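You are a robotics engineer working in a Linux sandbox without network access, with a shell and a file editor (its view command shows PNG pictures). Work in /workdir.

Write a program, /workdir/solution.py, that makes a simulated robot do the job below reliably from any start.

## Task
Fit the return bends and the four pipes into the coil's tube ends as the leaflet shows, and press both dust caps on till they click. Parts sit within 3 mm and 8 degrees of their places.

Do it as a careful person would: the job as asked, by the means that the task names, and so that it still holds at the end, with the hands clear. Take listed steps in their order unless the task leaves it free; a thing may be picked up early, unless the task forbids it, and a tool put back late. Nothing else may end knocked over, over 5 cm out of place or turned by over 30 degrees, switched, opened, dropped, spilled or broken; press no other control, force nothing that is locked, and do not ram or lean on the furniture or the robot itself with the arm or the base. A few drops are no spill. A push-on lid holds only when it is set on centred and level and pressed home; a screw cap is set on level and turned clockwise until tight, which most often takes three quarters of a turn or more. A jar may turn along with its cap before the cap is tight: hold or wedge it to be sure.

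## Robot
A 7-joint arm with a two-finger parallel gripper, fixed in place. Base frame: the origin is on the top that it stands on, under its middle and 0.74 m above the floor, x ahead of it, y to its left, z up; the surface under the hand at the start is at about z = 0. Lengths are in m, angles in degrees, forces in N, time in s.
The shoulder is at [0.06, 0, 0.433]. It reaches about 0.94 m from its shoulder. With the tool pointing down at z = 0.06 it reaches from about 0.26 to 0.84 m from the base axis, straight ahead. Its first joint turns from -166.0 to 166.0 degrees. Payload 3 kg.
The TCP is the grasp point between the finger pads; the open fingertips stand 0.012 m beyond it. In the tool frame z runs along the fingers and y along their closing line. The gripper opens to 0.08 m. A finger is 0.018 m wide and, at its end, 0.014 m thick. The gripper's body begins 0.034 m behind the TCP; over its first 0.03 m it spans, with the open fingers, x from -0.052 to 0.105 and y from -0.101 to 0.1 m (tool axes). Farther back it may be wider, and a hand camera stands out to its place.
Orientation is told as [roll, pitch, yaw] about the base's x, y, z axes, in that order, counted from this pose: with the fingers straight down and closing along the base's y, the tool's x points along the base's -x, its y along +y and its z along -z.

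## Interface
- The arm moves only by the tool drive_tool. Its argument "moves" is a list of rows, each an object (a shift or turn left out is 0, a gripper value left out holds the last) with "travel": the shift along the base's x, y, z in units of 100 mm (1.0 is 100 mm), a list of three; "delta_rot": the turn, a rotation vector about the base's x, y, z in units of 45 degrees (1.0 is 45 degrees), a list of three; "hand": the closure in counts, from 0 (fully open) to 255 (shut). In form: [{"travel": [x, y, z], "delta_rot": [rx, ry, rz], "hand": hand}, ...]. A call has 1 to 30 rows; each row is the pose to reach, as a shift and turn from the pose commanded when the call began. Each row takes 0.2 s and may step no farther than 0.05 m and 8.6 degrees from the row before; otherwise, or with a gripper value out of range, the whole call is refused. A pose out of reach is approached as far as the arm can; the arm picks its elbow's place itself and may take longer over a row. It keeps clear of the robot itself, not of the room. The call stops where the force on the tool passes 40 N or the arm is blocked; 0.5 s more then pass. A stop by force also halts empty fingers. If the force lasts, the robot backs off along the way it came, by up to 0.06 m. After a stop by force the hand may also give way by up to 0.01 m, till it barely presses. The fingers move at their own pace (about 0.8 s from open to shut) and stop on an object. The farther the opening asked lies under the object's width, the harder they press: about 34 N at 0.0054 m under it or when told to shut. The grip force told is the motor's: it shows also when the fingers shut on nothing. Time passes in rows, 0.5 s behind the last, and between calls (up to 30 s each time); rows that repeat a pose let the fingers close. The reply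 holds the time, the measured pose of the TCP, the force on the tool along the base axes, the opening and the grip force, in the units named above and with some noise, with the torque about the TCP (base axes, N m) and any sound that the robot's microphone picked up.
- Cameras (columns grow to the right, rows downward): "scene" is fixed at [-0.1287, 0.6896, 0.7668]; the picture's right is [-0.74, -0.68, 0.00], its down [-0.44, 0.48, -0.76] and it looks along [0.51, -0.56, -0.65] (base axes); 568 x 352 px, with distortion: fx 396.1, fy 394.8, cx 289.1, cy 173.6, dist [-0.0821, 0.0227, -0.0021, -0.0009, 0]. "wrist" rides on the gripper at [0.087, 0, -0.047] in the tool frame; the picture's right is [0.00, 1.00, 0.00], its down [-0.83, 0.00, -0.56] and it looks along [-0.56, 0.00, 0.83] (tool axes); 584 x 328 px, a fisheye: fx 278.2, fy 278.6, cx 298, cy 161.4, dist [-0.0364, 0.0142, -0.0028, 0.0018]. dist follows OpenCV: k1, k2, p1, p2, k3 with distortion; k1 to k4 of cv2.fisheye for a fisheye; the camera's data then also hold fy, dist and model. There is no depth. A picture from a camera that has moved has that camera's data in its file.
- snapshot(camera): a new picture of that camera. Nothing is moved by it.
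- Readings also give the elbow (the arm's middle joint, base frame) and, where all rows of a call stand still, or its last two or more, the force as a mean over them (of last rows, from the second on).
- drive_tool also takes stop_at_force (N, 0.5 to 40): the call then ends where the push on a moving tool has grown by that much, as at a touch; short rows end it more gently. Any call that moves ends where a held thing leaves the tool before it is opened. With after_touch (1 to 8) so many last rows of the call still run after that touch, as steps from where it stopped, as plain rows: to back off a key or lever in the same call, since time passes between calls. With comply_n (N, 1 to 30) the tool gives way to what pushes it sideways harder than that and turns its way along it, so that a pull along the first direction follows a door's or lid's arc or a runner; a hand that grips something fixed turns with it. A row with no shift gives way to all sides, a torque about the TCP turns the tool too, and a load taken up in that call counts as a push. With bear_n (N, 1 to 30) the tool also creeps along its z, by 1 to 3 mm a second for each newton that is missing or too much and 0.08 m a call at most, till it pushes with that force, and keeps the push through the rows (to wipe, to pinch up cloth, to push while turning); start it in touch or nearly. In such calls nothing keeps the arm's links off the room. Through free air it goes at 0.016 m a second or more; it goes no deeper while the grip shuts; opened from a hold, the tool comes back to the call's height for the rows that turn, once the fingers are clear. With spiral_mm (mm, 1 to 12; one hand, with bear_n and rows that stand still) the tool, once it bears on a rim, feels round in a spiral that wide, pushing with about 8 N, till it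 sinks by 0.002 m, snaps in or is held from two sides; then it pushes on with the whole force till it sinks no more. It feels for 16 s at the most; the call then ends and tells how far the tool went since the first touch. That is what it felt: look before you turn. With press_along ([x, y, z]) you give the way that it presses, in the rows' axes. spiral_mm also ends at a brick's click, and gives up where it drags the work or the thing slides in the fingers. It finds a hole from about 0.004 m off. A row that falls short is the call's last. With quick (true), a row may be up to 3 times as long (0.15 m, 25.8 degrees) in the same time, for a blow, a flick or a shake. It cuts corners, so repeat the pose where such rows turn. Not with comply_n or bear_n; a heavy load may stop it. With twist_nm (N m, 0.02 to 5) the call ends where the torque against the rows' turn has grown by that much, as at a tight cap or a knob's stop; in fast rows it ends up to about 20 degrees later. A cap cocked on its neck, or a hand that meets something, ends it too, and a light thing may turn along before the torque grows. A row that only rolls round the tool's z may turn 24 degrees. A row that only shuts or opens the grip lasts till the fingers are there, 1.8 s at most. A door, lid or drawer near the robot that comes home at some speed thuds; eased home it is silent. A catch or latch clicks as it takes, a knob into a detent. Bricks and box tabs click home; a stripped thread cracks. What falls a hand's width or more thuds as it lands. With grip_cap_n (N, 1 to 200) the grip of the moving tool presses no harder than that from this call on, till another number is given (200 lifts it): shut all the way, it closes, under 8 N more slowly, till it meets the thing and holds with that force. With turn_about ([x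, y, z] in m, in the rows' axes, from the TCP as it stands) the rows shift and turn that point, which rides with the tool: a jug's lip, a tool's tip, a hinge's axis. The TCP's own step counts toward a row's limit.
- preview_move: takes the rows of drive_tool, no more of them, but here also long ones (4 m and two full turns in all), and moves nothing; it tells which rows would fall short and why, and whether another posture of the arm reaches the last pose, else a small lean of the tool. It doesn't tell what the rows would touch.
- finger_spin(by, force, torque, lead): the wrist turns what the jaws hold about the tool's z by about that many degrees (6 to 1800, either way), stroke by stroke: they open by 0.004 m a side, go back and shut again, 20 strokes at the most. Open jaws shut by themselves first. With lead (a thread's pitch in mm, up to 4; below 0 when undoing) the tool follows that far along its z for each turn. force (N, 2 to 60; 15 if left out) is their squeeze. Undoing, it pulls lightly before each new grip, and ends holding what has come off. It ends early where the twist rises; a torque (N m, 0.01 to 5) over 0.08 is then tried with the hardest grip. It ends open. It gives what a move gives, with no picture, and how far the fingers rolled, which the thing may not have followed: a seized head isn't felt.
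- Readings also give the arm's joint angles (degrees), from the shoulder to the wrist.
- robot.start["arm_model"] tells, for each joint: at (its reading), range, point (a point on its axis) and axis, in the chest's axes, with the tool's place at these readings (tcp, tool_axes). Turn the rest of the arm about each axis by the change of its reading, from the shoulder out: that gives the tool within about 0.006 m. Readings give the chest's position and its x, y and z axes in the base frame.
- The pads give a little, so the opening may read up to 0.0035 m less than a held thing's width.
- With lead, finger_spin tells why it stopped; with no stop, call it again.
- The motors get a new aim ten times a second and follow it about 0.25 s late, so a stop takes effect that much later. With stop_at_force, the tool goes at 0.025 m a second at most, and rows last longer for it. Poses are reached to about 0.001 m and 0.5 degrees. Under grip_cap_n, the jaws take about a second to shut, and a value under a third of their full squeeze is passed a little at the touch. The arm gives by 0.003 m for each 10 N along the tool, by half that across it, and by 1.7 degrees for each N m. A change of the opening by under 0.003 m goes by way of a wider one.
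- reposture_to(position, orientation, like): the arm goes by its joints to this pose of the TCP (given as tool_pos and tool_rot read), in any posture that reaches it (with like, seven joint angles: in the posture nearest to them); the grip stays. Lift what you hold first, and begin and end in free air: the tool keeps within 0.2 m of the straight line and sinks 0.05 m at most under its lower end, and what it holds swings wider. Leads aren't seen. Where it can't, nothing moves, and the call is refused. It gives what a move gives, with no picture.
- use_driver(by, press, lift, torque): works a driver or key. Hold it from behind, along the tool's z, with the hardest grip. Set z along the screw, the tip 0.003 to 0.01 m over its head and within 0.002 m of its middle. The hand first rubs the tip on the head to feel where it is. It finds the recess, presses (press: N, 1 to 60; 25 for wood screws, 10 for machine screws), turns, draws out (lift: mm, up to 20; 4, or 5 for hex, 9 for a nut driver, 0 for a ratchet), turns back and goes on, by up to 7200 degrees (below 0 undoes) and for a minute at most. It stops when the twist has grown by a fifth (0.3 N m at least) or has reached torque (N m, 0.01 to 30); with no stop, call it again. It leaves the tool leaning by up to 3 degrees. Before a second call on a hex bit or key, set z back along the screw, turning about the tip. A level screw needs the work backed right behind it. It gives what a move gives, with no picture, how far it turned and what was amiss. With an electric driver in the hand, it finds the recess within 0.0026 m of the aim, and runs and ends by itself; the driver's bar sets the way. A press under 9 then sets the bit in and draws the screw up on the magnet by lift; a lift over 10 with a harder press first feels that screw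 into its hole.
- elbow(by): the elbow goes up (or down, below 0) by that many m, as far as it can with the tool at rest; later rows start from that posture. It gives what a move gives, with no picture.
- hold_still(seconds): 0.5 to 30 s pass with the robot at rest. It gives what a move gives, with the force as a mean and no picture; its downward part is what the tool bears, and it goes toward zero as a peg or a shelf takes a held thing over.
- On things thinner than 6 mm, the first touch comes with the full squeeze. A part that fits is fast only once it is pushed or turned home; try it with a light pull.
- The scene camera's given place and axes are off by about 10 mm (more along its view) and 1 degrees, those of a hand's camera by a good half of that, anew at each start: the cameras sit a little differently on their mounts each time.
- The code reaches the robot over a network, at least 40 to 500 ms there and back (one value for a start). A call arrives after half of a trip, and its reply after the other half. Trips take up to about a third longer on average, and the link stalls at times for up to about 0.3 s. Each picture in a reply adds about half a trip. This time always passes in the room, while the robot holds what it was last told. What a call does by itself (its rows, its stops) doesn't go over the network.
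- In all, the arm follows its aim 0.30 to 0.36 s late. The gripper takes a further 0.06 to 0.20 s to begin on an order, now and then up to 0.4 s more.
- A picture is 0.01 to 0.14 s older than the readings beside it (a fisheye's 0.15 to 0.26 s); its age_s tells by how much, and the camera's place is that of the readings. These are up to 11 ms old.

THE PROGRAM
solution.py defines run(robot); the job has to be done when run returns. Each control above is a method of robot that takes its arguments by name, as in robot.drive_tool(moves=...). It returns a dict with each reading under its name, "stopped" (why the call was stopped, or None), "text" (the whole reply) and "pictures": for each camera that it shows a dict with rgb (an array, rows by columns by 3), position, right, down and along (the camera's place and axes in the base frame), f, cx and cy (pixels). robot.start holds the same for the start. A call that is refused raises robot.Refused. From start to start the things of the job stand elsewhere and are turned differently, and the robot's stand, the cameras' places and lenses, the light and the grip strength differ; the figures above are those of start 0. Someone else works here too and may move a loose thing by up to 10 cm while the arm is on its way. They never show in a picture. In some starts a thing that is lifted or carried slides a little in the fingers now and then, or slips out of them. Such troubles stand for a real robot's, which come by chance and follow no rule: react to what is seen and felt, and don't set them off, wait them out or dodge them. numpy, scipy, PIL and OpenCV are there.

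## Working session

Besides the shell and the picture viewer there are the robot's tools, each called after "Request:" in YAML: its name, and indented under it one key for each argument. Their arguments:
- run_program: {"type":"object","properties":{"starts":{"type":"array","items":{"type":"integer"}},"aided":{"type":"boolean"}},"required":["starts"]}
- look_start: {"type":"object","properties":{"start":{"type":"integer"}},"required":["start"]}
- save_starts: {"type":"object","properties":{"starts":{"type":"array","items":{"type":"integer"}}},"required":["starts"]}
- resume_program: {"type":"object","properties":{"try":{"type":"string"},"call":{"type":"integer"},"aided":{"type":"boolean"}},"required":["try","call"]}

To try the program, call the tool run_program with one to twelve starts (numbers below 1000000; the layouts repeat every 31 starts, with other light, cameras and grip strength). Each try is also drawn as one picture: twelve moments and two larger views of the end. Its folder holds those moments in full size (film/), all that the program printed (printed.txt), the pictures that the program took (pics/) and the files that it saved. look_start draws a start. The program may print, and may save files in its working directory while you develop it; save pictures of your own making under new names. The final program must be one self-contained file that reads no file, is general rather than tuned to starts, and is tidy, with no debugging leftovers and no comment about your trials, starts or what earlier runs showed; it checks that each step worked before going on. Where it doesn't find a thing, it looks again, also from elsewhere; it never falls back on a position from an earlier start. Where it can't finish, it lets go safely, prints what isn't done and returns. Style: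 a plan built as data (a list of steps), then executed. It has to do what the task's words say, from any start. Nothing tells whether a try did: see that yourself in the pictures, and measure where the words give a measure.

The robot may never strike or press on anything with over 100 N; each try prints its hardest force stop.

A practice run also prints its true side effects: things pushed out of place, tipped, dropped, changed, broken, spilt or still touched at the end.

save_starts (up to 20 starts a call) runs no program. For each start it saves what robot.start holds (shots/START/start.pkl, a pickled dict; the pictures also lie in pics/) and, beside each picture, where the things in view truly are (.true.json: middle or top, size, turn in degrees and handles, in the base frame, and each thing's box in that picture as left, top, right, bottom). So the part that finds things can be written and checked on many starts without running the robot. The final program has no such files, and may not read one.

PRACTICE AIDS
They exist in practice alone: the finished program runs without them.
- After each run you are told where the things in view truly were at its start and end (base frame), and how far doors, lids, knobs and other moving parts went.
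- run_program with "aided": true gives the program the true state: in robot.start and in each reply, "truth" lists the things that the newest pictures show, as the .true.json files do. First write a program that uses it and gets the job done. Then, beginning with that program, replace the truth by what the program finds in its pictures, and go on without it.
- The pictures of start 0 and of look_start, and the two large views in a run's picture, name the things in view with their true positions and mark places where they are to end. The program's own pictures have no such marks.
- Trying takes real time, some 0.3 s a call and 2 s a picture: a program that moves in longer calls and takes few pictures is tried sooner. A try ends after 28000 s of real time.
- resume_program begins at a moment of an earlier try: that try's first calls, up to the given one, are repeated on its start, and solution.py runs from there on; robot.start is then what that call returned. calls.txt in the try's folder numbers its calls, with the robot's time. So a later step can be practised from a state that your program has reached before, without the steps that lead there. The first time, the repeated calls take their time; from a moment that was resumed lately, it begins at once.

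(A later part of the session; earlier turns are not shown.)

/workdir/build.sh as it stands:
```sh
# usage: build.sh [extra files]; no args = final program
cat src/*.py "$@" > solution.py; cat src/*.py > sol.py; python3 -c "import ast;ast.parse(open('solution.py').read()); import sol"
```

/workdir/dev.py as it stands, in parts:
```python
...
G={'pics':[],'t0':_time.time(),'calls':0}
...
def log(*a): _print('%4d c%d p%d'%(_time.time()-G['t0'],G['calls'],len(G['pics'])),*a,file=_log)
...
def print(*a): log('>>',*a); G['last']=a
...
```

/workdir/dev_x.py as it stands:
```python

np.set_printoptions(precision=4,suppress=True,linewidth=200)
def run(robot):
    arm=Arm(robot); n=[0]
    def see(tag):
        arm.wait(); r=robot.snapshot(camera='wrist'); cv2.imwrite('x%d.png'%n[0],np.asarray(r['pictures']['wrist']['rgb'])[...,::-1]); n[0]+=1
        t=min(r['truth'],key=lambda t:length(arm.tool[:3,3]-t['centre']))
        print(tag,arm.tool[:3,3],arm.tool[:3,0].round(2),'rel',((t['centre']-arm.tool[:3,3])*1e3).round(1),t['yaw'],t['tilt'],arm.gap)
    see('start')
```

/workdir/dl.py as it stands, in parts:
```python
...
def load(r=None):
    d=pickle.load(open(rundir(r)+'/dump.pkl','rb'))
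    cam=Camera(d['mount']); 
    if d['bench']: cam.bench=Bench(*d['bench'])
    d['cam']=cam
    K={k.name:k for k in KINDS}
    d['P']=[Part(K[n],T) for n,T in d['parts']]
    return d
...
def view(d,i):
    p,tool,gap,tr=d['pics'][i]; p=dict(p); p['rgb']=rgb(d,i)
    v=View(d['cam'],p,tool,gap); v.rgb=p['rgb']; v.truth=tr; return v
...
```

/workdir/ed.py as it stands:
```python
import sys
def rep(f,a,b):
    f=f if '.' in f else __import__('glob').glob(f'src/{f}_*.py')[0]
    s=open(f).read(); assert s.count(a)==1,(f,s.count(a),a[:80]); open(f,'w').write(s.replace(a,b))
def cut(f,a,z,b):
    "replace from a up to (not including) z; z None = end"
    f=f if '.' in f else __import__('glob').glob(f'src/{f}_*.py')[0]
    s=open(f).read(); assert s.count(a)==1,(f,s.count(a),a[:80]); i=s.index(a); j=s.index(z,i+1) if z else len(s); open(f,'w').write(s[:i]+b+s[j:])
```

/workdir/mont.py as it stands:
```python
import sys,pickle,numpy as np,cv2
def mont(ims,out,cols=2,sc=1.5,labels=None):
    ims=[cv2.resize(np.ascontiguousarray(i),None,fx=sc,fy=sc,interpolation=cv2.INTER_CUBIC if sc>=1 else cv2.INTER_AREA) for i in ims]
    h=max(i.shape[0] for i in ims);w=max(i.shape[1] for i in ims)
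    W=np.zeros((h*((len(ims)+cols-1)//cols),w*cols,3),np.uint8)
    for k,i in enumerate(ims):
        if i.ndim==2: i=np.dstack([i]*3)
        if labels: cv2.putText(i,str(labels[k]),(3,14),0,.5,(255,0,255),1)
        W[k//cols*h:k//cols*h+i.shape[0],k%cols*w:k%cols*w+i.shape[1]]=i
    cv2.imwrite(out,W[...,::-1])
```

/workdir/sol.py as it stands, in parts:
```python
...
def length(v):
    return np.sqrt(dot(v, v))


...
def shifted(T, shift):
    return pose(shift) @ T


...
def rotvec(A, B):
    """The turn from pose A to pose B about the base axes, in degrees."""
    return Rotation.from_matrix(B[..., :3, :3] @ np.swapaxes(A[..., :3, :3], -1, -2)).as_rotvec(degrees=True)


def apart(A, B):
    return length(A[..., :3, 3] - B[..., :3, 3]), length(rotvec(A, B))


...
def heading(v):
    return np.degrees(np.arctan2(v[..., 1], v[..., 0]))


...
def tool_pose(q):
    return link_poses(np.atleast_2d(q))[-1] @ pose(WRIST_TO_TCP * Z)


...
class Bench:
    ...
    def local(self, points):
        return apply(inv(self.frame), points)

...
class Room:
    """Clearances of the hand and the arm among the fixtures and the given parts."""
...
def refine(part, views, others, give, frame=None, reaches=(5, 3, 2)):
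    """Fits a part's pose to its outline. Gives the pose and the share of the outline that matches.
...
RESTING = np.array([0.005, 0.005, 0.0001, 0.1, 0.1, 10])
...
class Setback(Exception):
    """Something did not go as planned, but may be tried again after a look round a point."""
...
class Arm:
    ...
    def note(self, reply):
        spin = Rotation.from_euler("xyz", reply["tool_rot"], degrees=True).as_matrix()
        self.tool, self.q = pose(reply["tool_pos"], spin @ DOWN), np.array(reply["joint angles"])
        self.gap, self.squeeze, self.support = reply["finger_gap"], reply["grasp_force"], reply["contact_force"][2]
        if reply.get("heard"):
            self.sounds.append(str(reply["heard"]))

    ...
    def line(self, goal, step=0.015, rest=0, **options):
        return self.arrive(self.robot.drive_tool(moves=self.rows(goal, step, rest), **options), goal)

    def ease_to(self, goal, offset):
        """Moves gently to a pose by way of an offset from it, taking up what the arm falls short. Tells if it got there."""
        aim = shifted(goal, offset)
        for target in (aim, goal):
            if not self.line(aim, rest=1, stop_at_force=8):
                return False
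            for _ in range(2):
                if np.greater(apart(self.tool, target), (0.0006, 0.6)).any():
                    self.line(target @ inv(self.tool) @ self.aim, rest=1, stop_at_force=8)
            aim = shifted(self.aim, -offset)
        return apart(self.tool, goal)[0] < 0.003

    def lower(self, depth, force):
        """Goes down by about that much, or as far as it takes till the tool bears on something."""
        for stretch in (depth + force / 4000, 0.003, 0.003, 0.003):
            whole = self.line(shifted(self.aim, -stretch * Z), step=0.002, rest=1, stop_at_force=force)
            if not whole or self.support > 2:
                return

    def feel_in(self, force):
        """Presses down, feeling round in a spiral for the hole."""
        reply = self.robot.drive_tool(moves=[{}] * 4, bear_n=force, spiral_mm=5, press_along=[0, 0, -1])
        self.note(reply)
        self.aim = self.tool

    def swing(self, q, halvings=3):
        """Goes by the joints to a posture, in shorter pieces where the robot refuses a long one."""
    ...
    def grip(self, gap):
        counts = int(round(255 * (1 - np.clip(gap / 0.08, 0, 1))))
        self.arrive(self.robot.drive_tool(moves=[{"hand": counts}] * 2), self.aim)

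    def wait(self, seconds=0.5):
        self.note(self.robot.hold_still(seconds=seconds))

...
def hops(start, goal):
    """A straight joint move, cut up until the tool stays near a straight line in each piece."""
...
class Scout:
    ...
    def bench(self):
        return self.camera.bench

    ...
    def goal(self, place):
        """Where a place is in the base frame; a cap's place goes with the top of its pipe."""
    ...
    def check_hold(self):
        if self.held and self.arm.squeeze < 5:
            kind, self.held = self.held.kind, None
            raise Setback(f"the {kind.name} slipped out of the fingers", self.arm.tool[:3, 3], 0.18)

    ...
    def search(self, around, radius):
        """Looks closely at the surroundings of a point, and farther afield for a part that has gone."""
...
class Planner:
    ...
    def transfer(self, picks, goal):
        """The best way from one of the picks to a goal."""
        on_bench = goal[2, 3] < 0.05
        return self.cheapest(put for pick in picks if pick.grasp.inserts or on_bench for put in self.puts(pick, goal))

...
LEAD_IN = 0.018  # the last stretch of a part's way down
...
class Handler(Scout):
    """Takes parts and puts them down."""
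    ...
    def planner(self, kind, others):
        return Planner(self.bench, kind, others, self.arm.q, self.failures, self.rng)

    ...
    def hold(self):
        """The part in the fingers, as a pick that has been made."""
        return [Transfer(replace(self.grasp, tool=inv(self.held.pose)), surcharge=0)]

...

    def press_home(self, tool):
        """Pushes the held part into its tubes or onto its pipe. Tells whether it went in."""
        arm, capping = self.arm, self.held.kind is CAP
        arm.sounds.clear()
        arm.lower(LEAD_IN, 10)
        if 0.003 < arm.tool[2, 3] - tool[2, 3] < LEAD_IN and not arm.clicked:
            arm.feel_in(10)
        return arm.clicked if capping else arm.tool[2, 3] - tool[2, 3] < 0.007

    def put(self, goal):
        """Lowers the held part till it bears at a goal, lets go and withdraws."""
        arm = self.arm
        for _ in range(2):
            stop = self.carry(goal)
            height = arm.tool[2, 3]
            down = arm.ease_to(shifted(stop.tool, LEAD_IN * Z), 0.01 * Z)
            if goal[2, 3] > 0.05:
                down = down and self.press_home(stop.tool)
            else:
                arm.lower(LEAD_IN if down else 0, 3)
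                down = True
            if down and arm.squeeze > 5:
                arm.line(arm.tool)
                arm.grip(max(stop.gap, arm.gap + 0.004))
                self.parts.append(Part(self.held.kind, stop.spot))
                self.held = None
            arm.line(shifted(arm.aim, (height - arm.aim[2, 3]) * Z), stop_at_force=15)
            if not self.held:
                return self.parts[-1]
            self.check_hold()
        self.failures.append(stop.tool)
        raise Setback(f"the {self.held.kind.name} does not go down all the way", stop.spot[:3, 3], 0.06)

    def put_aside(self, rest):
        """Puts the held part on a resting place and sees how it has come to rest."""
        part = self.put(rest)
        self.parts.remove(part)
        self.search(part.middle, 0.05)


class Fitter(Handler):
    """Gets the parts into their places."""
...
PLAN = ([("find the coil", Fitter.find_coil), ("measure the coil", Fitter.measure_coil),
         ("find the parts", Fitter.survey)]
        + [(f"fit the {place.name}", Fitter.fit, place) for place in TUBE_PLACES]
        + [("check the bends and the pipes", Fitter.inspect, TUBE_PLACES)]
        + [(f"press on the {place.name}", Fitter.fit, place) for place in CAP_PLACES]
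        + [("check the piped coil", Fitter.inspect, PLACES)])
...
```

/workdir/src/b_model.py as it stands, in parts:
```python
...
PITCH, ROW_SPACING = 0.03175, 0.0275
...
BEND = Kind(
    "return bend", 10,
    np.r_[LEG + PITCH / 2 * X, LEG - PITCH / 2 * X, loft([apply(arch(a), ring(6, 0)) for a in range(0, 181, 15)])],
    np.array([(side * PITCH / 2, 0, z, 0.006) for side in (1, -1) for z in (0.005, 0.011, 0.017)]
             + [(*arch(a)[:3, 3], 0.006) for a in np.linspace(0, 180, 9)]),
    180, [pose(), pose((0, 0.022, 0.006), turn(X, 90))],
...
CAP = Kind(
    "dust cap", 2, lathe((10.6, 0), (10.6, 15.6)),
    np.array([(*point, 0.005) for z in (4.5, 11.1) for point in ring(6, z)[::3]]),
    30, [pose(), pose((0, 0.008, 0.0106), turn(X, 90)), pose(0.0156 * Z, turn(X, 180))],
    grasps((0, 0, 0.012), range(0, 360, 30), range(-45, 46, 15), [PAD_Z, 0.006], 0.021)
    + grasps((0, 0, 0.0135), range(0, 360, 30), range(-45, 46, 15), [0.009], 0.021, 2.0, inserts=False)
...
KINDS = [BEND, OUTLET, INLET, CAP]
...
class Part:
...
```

Request:
resume_program:
  try: "019_start38"
  call: 322
  aided: true

```text
start 38: the program ran to its end; ended at 594 s after 2 calls; force stops 1, the hardest at 40 N; side effects: rb bend5 is still touched; picture: runs/021_start38/film.png
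truly, at the start (base frame, m): thin inlet pipe middle [0.3, 0.68, 0.044], turned -90.0 degrees; outlet pipe middle [0.35, 0.68, 0.039], turned -90.0 degrees; thin inlet pipe middle [0.3, -0.08, 0.044], turned -90.0 degrees; outlet pipe middle [0.35, -0.08, 0.039], turned -90.0 degrees; return bend middle [0.044, 0.521, 0.022], turned -166.0 degrees; return bend middle [0.223, -0.138, 0.022], turned 44.0 degrees; return bend middle [0.362, 0.345, 0.022], turned 22.0 degrees; return bend middle [0.293, 0.116, 0.03], turned 63.0 degrees; return bend middle [0.201, 0.276, 0.03], turned -91.0 degrees; return bend middle [0.331, -0.178, 0.022], turned 160.0 degrees; return bend middle [0.363, 0.644, 0.022], turned -167.0 degrees; return bend middle [0.364, 0.094, 0.022], turned -168.0 degrees; return bend middle [0.07, 0.366, 0.022], turned 101.0 degrees; return bend middle [0.357, 0.27, 0.022], turned -13.0 degrees; dust cap middle [0.331, 0.76, 0.008], turned 36.0 degrees; dust cap middle [0.358, 0.228, 0.008], turned -116.0 degrees
truly, at the end (base frame, m): thin inlet pipe middle [0.3, 0.68, 0.044], turned -90.0 degrees; outlet pipe middle [0.35, 0.68, 0.039], turned -90.0 degrees; thin inlet pipe middle [0.3, -0.08, 0.044], turned -90.0 degrees; return bend middle [0.264, 0.419, 0.084], turned -90.0 degrees; return bend middle [0.223, -0.138, 0.022], turned 44.0 degrees; return bend middle [0.264, 0.165, 0.084], turned 90.0 degrees; return bend middle [0.293, 0.116, 0.03], turned 63.0 degrees; return bend middle [0.044, 0.44, 0.022], turned 180.0 degrees; return bend middle [0.236, 0.18, 0.102], turned -83.0 degrees; return bend middle [0.25, 0.316, 0.084], turned 151.0 degrees; return bend middle [0.264, 0.229, 0.084], turned -90.0 degrees; return bend middle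 [0.264, 0.356, 0.084], turned 90.0 degrees; return bend middle [0.25, 0.284, 0.084], turned -30.0 degrees; dust cap middle [0.331, 0.76, 0.008], turned 36.0 degrees; dust cap middle [0.358, 0.228, 0.008], turned -116.0 degrees; leaflet middle [0.519, 0.114, 0.133], turned -88.0 degrees
start [0.2356 0.1802 0.1113] [ 1.   -0.01 -0.  ] rel [ 0.4 -0.2 -9.3] -83.0 0 0.0433
```

```bash
cd /workdir && ls runs/019_start38; cat > t1.py <<'EOF'
from dl import *
for r,cs,xy,pi in (('19_38',range(303,313),(.331,-.178),47),('19_36',range(336,345),(.085,.465),44)):
    d=load(r); b=d['cam'].bench; K={k.name:k for k in KINDS}
    for c,n,m,like,q,t in d['Q']:
        if c in cs:
            T=tool_pose(np.array(q))[0]; print(c,n,m,T[:3,3],'y-heading %.1f'%heading(T[:3,1]))
    for npic,nv,a,P in d['stock']:
        if npic<=pi:
          for k,T,pl in P:
            if length(T[:2,3]-xy)<.02: last=T; print(npic,T[:3,3],'%.1f'%heading(T[:3,0]))
    seen,m=refine(Part(BEND,last),[view(d,pi)],[],RESTING); print(seen[:3,3],heading(seen[:3,0]),m)
EOF
python3 t1.py
```

```text
calls.txt
dump.pkl
film
film.png
log.txt
pics
printed.txt
solution.py
303 drive_tool 2 [ 0.3307 -0.1773  0.091 ] y-heading 160.1
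305 drive_tool 4 [ 0.3314 -0.1784  0.0562] y-heading 160.1
306 drive_tool 2 [ 0.3301 -0.1768  0.0548] y-heading 160.1
307 drive_tool 2 [ 0.3314 -0.1785  0.0563] y-heading 160.7
308 drive_tool 3 [ 0.3313 -0.1782  0.0312] y-heading 160.7
309 drive_tool 2 [ 0.3305 -0.179   0.0304] y-heading 160.1
310 drive_tool 2 [ 0.3315 -0.1782  0.0311] y-heading 160.1
311 drive_tool 2 [ 0.3315 -0.1782  0.0311] y-heading 160.1
312 drive_tool 5 [ 0.3296 -0.1769  0.0905] y-heading 160.1
17 [ 0.331  -0.1778  0.0001] 160.1
20 [ 0.331  -0.1778  0.0001] 160.1
24 [ 0.331  -0.1778  0.0001] 160.1
27 [ 0.331  -0.1778  0.0001] 160.1
31 [ 0.331  -0.1778  0.0001] 160.1
37 [ 0.331  -0.1778  0.0001] 160.1
[ 0.3309 -0.1782  0.0001] 160.3207324576755 0.8076923076923077
336 drive_tool 2 [0.0841 0.465  0.0911] y-heading -175.2
338 drive_tool 4 [0.0832 0.4656 0.0558] y-heading -175.2
339 drive_tool 2 [0.0843 0.4656 0.0558] y-heading -174.7
340 drive_tool 3 [0.0855 0.464  0.0305] y-heading -174.7
341 drive_tool 2 [0.0843 0.4636 0.0313] y-heading -175.1
342 drive_tool 2 [0.0835 0.4651 0.0309] y-heading -175.0
343 drive_tool 2 [0.0843 0.4651 0.0309] y-heading -175.1
344 drive_tool 5 [0.0854 0.4639 0.0908] y-heading -175.1
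24 [0.0846 0.4651 0.0004] 4.9
44 [0.0846 0.4651 0.0004] 4.9
[0.0844 0.4648 0.0004] 5.050370853361479 0.8
```

Request:
resume_program:
  try: "019_start38"
  call: 311
  aided: true

```text
start 38: the program ran to its end; ended at 571 s after 2 calls; force stops 1, the hardest at 40 N; side effects: rb bend5 is still touched; picture: runs/022_start38/film.png
truly, at the start (base frame, m): thin inlet pipe middle [0.3, 0.68, 0.044], turned -90.0 degrees; outlet pipe middle [0.35, 0.68, 0.039], turned -90.0 degrees; thin inlet pipe middle [0.3, -0.08, 0.044], turned -90.0 degrees; outlet pipe middle [0.35, -0.08, 0.039], turned -90.0 degrees; return bend middle [0.044, 0.521, 0.022], turned -166.0 degrees; return bend middle [0.223, -0.138, 0.022], turned 44.0 degrees; return bend middle [0.362, 0.345, 0.022], turned 22.0 degrees; return bend middle [0.293, 0.116, 0.03], turned 63.0 degrees; return bend middle [0.201, 0.276, 0.03], turned -91.0 degrees; return bend middle [0.331, -0.178, 0.022], turned 160.0 degrees; return bend middle [0.363, 0.644, 0.022], turned -167.0 degrees; return bend middle [0.364, 0.094, 0.022], turned -168.0 degrees; return bend middle [0.07, 0.366, 0.022], turned 101.0 degrees; return bend middle [0.357, 0.27, 0.022], turned -13.0 degrees; dust cap middle [0.331, 0.76, 0.008], turned 36.0 degrees; dust cap middle [0.358, 0.228, 0.008], turned -116.0 degrees
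truly, at the end (base frame, m): thin inlet pipe middle [0.3, 0.68, 0.044], turned -90.0 degrees; outlet pipe middle [0.35, 0.68, 0.039], turned -90.0 degrees; thin inlet pipe middle [0.3, -0.08, 0.044], turned -90.0 degrees; outlet pipe middle [0.35, -0.08, 0.039], turned -90.0 degrees; return bend middle [0.264, 0.419, 0.084], turned -90.0 degrees; return bend middle [0.223, -0.138, 0.022], turned 44.0 degrees; return bend middle [0.264, 0.165, 0.084], turned 90.0 degrees; return bend middle [0.044, 0.44, 0.022], turned 180.0 degrees; return bend middle [0.332, -0.178, 0.022], turned 160.0 degrees; return bend middle [0.25, 0.316, 0.084], turned 151.0 degrees; return bend middle [0.264, 0.229, 0.084], turned -90.0 degrees; return bend middle [0.264, 0.356, 0.084], turned 90.0 degrees; return bend middle [0.25, 0.284, 0.084], turned -30.0 degrees; dust cap middle [0.331, 0.76, 0.008], turned 36.0 degrees; dust cap middle [0.358, 0.228, 0.008], turned -116.0 degrees; leaflet middle [0.519, 0.114, 0.133], turned -88.0 degrees
start [ 0.3314 -0.1786  0.0311] [-0.34 -0.94  0.  ] rel [ 0.6  0.6 -9.1] 160.0 0 0.0433
```

```bash
cd /workdir && python3 -c "
import cv2
from mont import mont
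mont([cv2.imread(f'runs/{r}/x0.png')[60:270,170:430,::-1] for r in ('020_start36','021_start38')],'pics/c.png',2,2)"
```

```text
(no output)
```

View /workdir/pics/c.png

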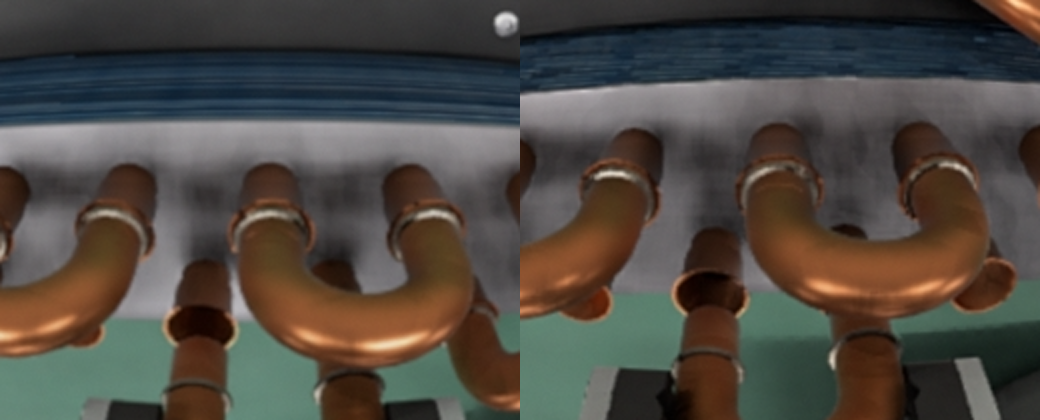

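```bash
cd /workdir && cat > t1.py <<'EOF'
import re,glob,numpy as np
n=0
for f in sorted(glob.glob('runs/01[1-6]*/log.txt')):
    L=open(f).read().splitlines(); head=''
    for i,l in enumerate(L):
        if '==' in l: head=re.search(r'== (.*?) +\[',l)[1][-12:]+' '+(re.search(r'w\d+.*?tilt\d+',l) or [''])[0]
        m=re.search(r'ERR \[(.*?)\] yaw (\S+) tilt (\d+)/(\d+)',l)
        if m and ' hand ' in l:
            n+=1; e=np.array(m[1].split(),float)
            bend='bend' in head or 'rows' in head
            if 'MOVED' not in l and '014' < f[5:8]+'z' and (np.linalg.norm(e)>1.8 or (bend and abs(float(m[2]))>1.5) or abs(int(m[3])-int(m[4]))>2): print(f[5:16],head,e,m[2] if bend else '',m[3],m[4],'|',' '.join(x[14:60] for x in L[i+1:i+4] if 'sank' in x or 'press' in x)[:70])
print(n)
EOF
python3 t1.py
```

```text
014_start0/ s the rows 1 w12 [-1.  0. 40.] tilt15 [-1.1  1.4  1.3] 1 0 1 |  . drive_tool stopped in row 4: it sank and be  spiral {'stopped': 'st
014_start0/ t-row bend 2 w12 [-15.   0.  36.] tilt0 [ 0.4 -0.7  1.3] -0 0 4 | 
014_start0/ t-row bend 4 w44 [ 0.  8. 16.] tilt90 [-0.3  0.1  1.9] 0 90 90 | 
014_start0/ t-row bend 4 w44 [ 0.  8. 16.] tilt90 [-0.6  0.2  2.6] 0 90 90 | 
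014_start16 s the rows 1 w12 [-2.  0. 40.] tilt45 [ 0.8 -3.4  0.6] -1 0 1 |  . drive_tool stopped in row 4: it sank and be  spiral {'stopped': 'st
014_start16 k-row bend 2 w12 [ 0.  0. 40.] tilt0 [-0.5 -0.5  2.2] -0 0 1 | 
014_start16 k-row bend 2 w12 [ 0.  0. 40.] tilt0 [ 1.1  1.3 -1.2] -0 0 2 |   . drive_tool stopped in row 4: it sank and b   spiral {'stopped': 's
014_start16 k-row bend 2 w12 [ 0.  0. 40.] tilt0 [ 0.2  0.4 -2.2] -0 0 2 | 
014_start16 k-row bend 2 w44 [-0. -3. 30.] tilt30 [-0.8  0.4 -0.1] -0 0 3 | 
014_start16 k-row bend 2 w44 [-0. -3. 30.] tilt30 [ 0.   0.8 -0.2] -0 0 3 | 
014_start16 k-row bend 2 w44 [-0. -3. 30.] tilt30 [-0.1 -0.  -0.6] -0 0 4 | 
014_start16 k-row bend 2 w12 [ 0.  0. 40.] tilt0 [ 0.9 -0.1  0.2] 0 0 3 | 
014_start16 k-row bend 2 w12 [ 0.  0. 40.] tilt0 [ 1.1 -0.5 -0.6] 0 0 4 | 
014_start16 k-row bend 2 w12 [ 0.  0. 40.] tilt0 [ 0.9  1.2 -0.4] -0 0 5 | 
014_start20 s the rows 1 w12 [ 3. -0. 44.] tilt30 [ 0.2  3.6 -0.6] -1 0 4 |  . drive_tool stopped in row 4: it sank and be  spiral {'stopped': 'st
014_start20 t inlet pipe w12 [-1.  1. 44.] tilt15 [ 0.6  0.2 -1.9]  0 1 | 
016_start10  outlet pipe w16 [ 0. -1. 52.] tilt15 [ 1.6 -2.3  0.5]  0 9 |   . drive_tool stopped in row 4: it sank and b
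016_start15 s the rows 1 w12 [ 1.  0. 42.] tilt7 [ 0.  -0.1 -0.1] -1 0 8 | 
016_start15 k-row bend 2 w12 [ 0.  0. 40.] tilt0 [-0.2  0.3 -0.2] 0 0 10 |   . drive_tool stopped in row 4: it sank and b   press True 5.1
016_start17 s 1 dust cap w21 [ 0.  7. 20.] tilt7 [-0.2  0.5 -0.1]  0 6 | 
016_start17 s the rows 2 w44 [-0. -3. 30.] tilt30 [ 0.3 -0.2  0.3] -2 0 0 | 
016_start17 k-row bend 1 w12 [-1.  0. 40.] tilt30 [ 0.3  1.2 -1.1] 0 0 10 |   . drive_tool stopped in row 4: it sank and b   press True -4.1
016_start18 k-row bend 1 w12 [-1.  0. 40.] tilt15 [ 1.7 -0.8 -2.5] -0 0 15 |   . drive_tool stopped in row 4: it sank and b   press True 4.5
016_start18 k-row bend 2 w12 [ 0.  0. 44.] tilt0 [ 0.9  0.7 -0.3] 0 0 11 |   . drive_tool stopped in row 4: it sank and b   press True 6.4
016_start18 k-row bend 3 w12 [ 1.  0. 40.] tilt15 [-1.1  0.2 -1.3] -1 0 14 |   . drive_tool stopped in row 4: it sank and b   press True 4.8
016_start18 k-row bend 4 w12 [ 0.  0. 40.] tilt0 [-0.1 -0.4  0.6] 1 0 3 | 
016_start18  outlet pipe w16 [-2.  3. 66.] tilt35 [1.6 0.3 0.9]  0 1 |   . drive_tool stopped in row 4: it sank and b
016_start22 s the rows 1 w44 [-0. -8. 27.] tilt14 [-0.3 -0.8 -0.3] 8 0 1 | 
016_start26 k-row bend 1 w12 [ 0.  0. 44.] tilt0 [-0.2  0.2 -0.4] -0 0 3 | 
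016_start9/ s the rows 1 w12 [ 2. -0. 44.] tilt31 [ 1.4  2.9 -0.4] 3 0 12 | 
016_start9/ k-row bend 3 w12 [ 0.  0. 40.] tilt0 [ 0.3 -0.1 -1. ] -0 0 12 |   . drive_tool stopped in row 4: it sank and b   press True -2.4
016_start9/ t-row bend 1 w44 [ 0.  3. 30.] tilt30 [-0.3 -0.6 -0.4] 1 0 6 |   . drive_tool stopped in row 4: it sank and b
205
```

```bash
cd /workdir && cat >> dev_x.py <<'EOF'
    T0=arm.tool
    def st(tag,r=None): print(tag,((arm.tool[:3,3]-T0[:3,3])*1e3).round(1),rotvec(T0,arm.tool).round(1),arm.gap,arm.squeeze,r and (r['stopped'],r['contact_force'],r['torque'],r['time_s']))
    arm.lower(.018,10); st('lower')
    for k in range(2):
        r=robot.drive_tool(moves=[{}]*12,bear_n=8,comply_n=1,press_along=[0,0,-1]); arm.note(r); arm.aim=arm.tool; st('comply',r)
    see('B')
    arm.line(shifted(arm.tool,.018*Z)); arm.ease_to(T0,.002*Z); see('again')
    arm.lower(.018,10); st('lower')
    r=robot.drive_tool(moves=[{'hand':255}]*4,grip_cap_n=3); arm.note(r); st('loose',r)
    arm.lower(.018+arm.tool[2,3]-T0[2,3],10); st('lower'); see('A')
    arm.grip(.05); see('open')
EOF
sh build.sh dev_x.py
```

```text
(no output)
```

Request:
resume_program:
  try: "019_start36"
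  call: 351
  aided: true

```text
start 36: the program ran to its end; ended at 656 s after 22 calls; force stops 0; side effects: none; picture: runs/023_start36/film.png
truly, at the start (base frame, m): thin inlet pipe middle [0.35, 0.58, 0.044], turned -90.0 degrees; outlet pipe middle [0.4, 0.58, 0.039], turned -90.0 degrees; thin inlet pipe middle [0.35, -0.18, 0.044], turned -90.0 degrees; outlet pipe middle [0.4, -0.18, 0.039], turned -90.0 degrees; return bend middle [0.311, 0.714, 0.022], turned 127.0 degrees; return bend middle [0.194, -0.228, 0.022], turned -165.0 degrees; return bend middle [0.161, 0.399, 0.022], turned 162.0 degrees; return bend middle [0.214, 0.034, 0.022], turned 49.0 degrees; return bend middle [0.17, 0.589, 0.022], turned 7.0 degrees; return bend middle [0.455, -0.207, 0.022], turned -48.0 degrees; return bend middle [0.142, 0.307, 0.022], turned 126.0 degrees; return bend middle [0.451, 0.092, 0.022], turned 121.0 degrees; return bend middle [0.219, 0.484, 0.022], turned -99.0 degrees; return bend middle [0.395, 0.026, 0.022], turned -67.0 degrees; dust cap middle [0.413, 0.21, 0.008], turned -25.0 degrees; dust cap middle [0.207, -0.13, 0.008], turned -176.0 degrees
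truly, at the end (base frame, m): thin inlet pipe middle [0.35, 0.58, 0.044], turned -90.0 degrees; outlet pipe middle [0.4, 0.58, 0.039], turned -90.0 degrees; thin inlet pipe middle [0.35, -0.18, 0.044], turned -90.0 degrees; outlet pipe middle [0.4, -0.18, 0.039], turned -90.0 degrees; return bend middle [0.314, 0.256, 0.084], turned 90.0 degrees; return bend middle [0.438, -0.394, 0.006], turned -29.0 degrees; return bend middle [0.314, 0.065, 0.084], turned 90.0 degrees; return bend middle [0.286, 0.272, 0.084], turned -90.0 degrees; return bend middle [0.314, 0.319, 0.084], turned -90.0 degrees; return bend middle [0.3, 0.184, 0.084], turned -30.0 degrees; return bend middle [0.3, 0.216, 0.084], turned 150.0 degrees; return bend middle [0.286, 0.081, 0.084], turned 90.0 degrees; return bend middle [0.314, 0.129, 0.084], turned -90.0 degrees; return bend middle [0.286, 0.144, 0.084], turned 90.0 degrees; dust cap middle [0.413, 0.21, 0.008], turned -25.0 degrees; circuit chart middle [0.598, 0.453, 0.133], turned -92.0 degrees
start [0.2861 0.2712 0.111 ] [ 1. -0.  0.] rel [-0.1 -0.2 -9. ] -84.0 0 0.043
lower [ 0.3  0.2 -6.4] [ 0.   0.  -0.1] 0.043 27.3 None
comply [ 0.4  0.4 -6.6] [ 0.   0.1 -0.2] 0.043 27.2 (None, [0.3, 0.3, 7.2], [-0.02, -0.03, -0.16], 633.9)
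comply [ 0.4  0.5 -6.6] [-0.1  0.1 -0.2] 0.043 26.7 (None, [0.2, 0.6, 8.0], [0.01, 0.01, -0.14], 637.1)
B [0.2865 0.2717 0.1044] [ 1.   -0.01 -0.  ] rel [-0.5  0.3 -9.4] -84.0 0 0.043
again [0.2861 0.2708 0.1112] [ 1. -0.  0.] rel [-0.1  0.2 -9.2] -84.0 0 0.043
lower [ 0.3 -0.2 -6.2] [ 0.2 -0.1  0. ] 0.043 26.9 None
loose [ 0.3 -0.2 -6.1] [ 0.2 -0.1  0. ] 0.0436 4.0 (None, [-0.2, -0.1, 0.0], [-0.01, 0.01, 0.01], 649.6)
lower [  0.7   0.1 -20.3] [ 0.1 -0.  -0. ] 0.0442 4.0 None
A [0.2868 0.2713 0.0906] [ 1. -0.  0.] rel [ 1.2 -0.3 -0.6] -90.0 7 0.0441
open [0.2868 0.2713 0.0904] [ 1. -0.  0.] rel [-0.8  0.7 -6.4] -90.0 0 0.0493
```

```bash
cd /workdir
cat > e3.py <<'EOF'
from ed import *
cut('f','    def lower(self, depth, force):','    def feel_in','''    def lower(self, depth, force):
        """Goes down by about that much, or as far as it takes till the tool bears on something."""
        for stretch, step in [(depth, 0.002)] + [(0.002, 0.001)] * 5:
            whole = self.line(shifted(self.aim, -stretch * Z), step, rest=1, stop_at_force=force)
            if not whole or self.support > force / 2:
                return

''')
rep('f','''        for target in (aim, goal):
            if not self.line(aim, rest=1, stop_at_force=8):''','''        for target, step in ((aim, 0.015), (goal, 0.003)):
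            if not self.line(aim, step, rest=1, stop_at_force=6):''')
cut('i','    def press_home(self, tool):','    def put_aside','''    def press_home(self, tool):
        """Pushes the held part into its tubes or onto its pipe. Tells whether it went in."""
        arm = self.arm
        arm.sounds.clear()
        arm.lower(LEAD_IN, 10)
        if 0.003 < arm.tool[2, 3] - tool[2, 3] < LEAD_IN and not arm.clicked:
            # A bend held by its width may swivel when its feet are dragged, so a fresh grasp is tried first.
            missed_before = any(apart(tool, other)[0] < 0.02 for other in self.failures)
            if self.grasp.width < PITCH or missed_before:
                arm.feel_in(10)
        return arm.clicked if self.held.kind is CAP else arm.tool[2, 3] - tool[2, 3] < 0.007

    def put(self, goal):
        """Lowers the held part till it bears at a goal, lets go and withdraws."""
        arm, stop = self.arm, self.carry(goal)
        height = arm.tool[2, 3]
        down = arm.ease_to(shifted(stop.tool, LEAD_IN * Z), 0.01 * Z)
        if goal[2, 3] > 0.05:
            down = down and self.press_home(stop.tool)
        else:
            arm.lower(LEAD_IN if down else 0, 4)
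            down = True
        if down and arm.squeeze > 5:
            arm.line(arm.tool)
            arm.grip(max(stop.gap, arm.gap + 0.004))
            self.parts.append(Part(self.held.kind, stop.spot))
            self.held = None
        arm.line(shifted(arm.aim, (height - arm.aim[2, 3]) * Z), stop_at_force=15)
        if not self.held:
            return self.parts[-1]
        self.check_hold()
        self.failures.append(stop.tool)
        raise Setback(f"the {self.held.kind.name} does not go down all the way", stop.spot[:3, 3], 0.06)

''')
EOF
python3 e3.py; cat > dev_inj.py <<'EOF'

# ---- fault injection
INJ={'outlet pipe':1,'thin inlet pipe':1,'dust cap':2}
_rng=np.random.default_rng(int(_time.time()*1e3)%2**31)
_carry=Handler.carry
def carry(s,goal):
    n=s.held.kind.name
    if INJ.get(n) and goal[2,3]>.05 and G.get('lastdrop') is not None and length(G['lastdrop']-goal[:3,3])<.005: pass
    elif INJ.get(n) and goal[2,3]>.05:
        INJ[n]-=1; G['lastdrop']=goal[:3,3]
        for stop in s.planner(s.held.kind,s.parts).transfer(s.hold(),goal).stops:
            route=[s.arm.q]+(Room(s.bench,s.parts).route(s.arm.q,stop.hover,s.load(),s.rng,True) or [])
            u=_rng.uniform(.1,1)*(len(route)-1); k=int(u)
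            for a,b in zip(route[:k+1],route[1:k+1]+[route[k]+(u-k)*(route[min(k+1,len(route)-1)]-route[k])]):
                for q in hops(a,b): s.arm.swing(q)
            log('DROP',n,s.bench.local(s.arm.tool[:3,3]).round(3)); s.arm.grip(.06); s.arm.wait(2); s.check_hold()
    return _carry(s,goal)
Handler.carry=carry
PLAN[:]=[p for p in PLAN if 'bend' not in p[0] and 'check' not in p[0]]
Fitter.plight=lambda s,p:0
EOF
sh build.sh dev.py dev_inj.py
```

```text
(no output)
```

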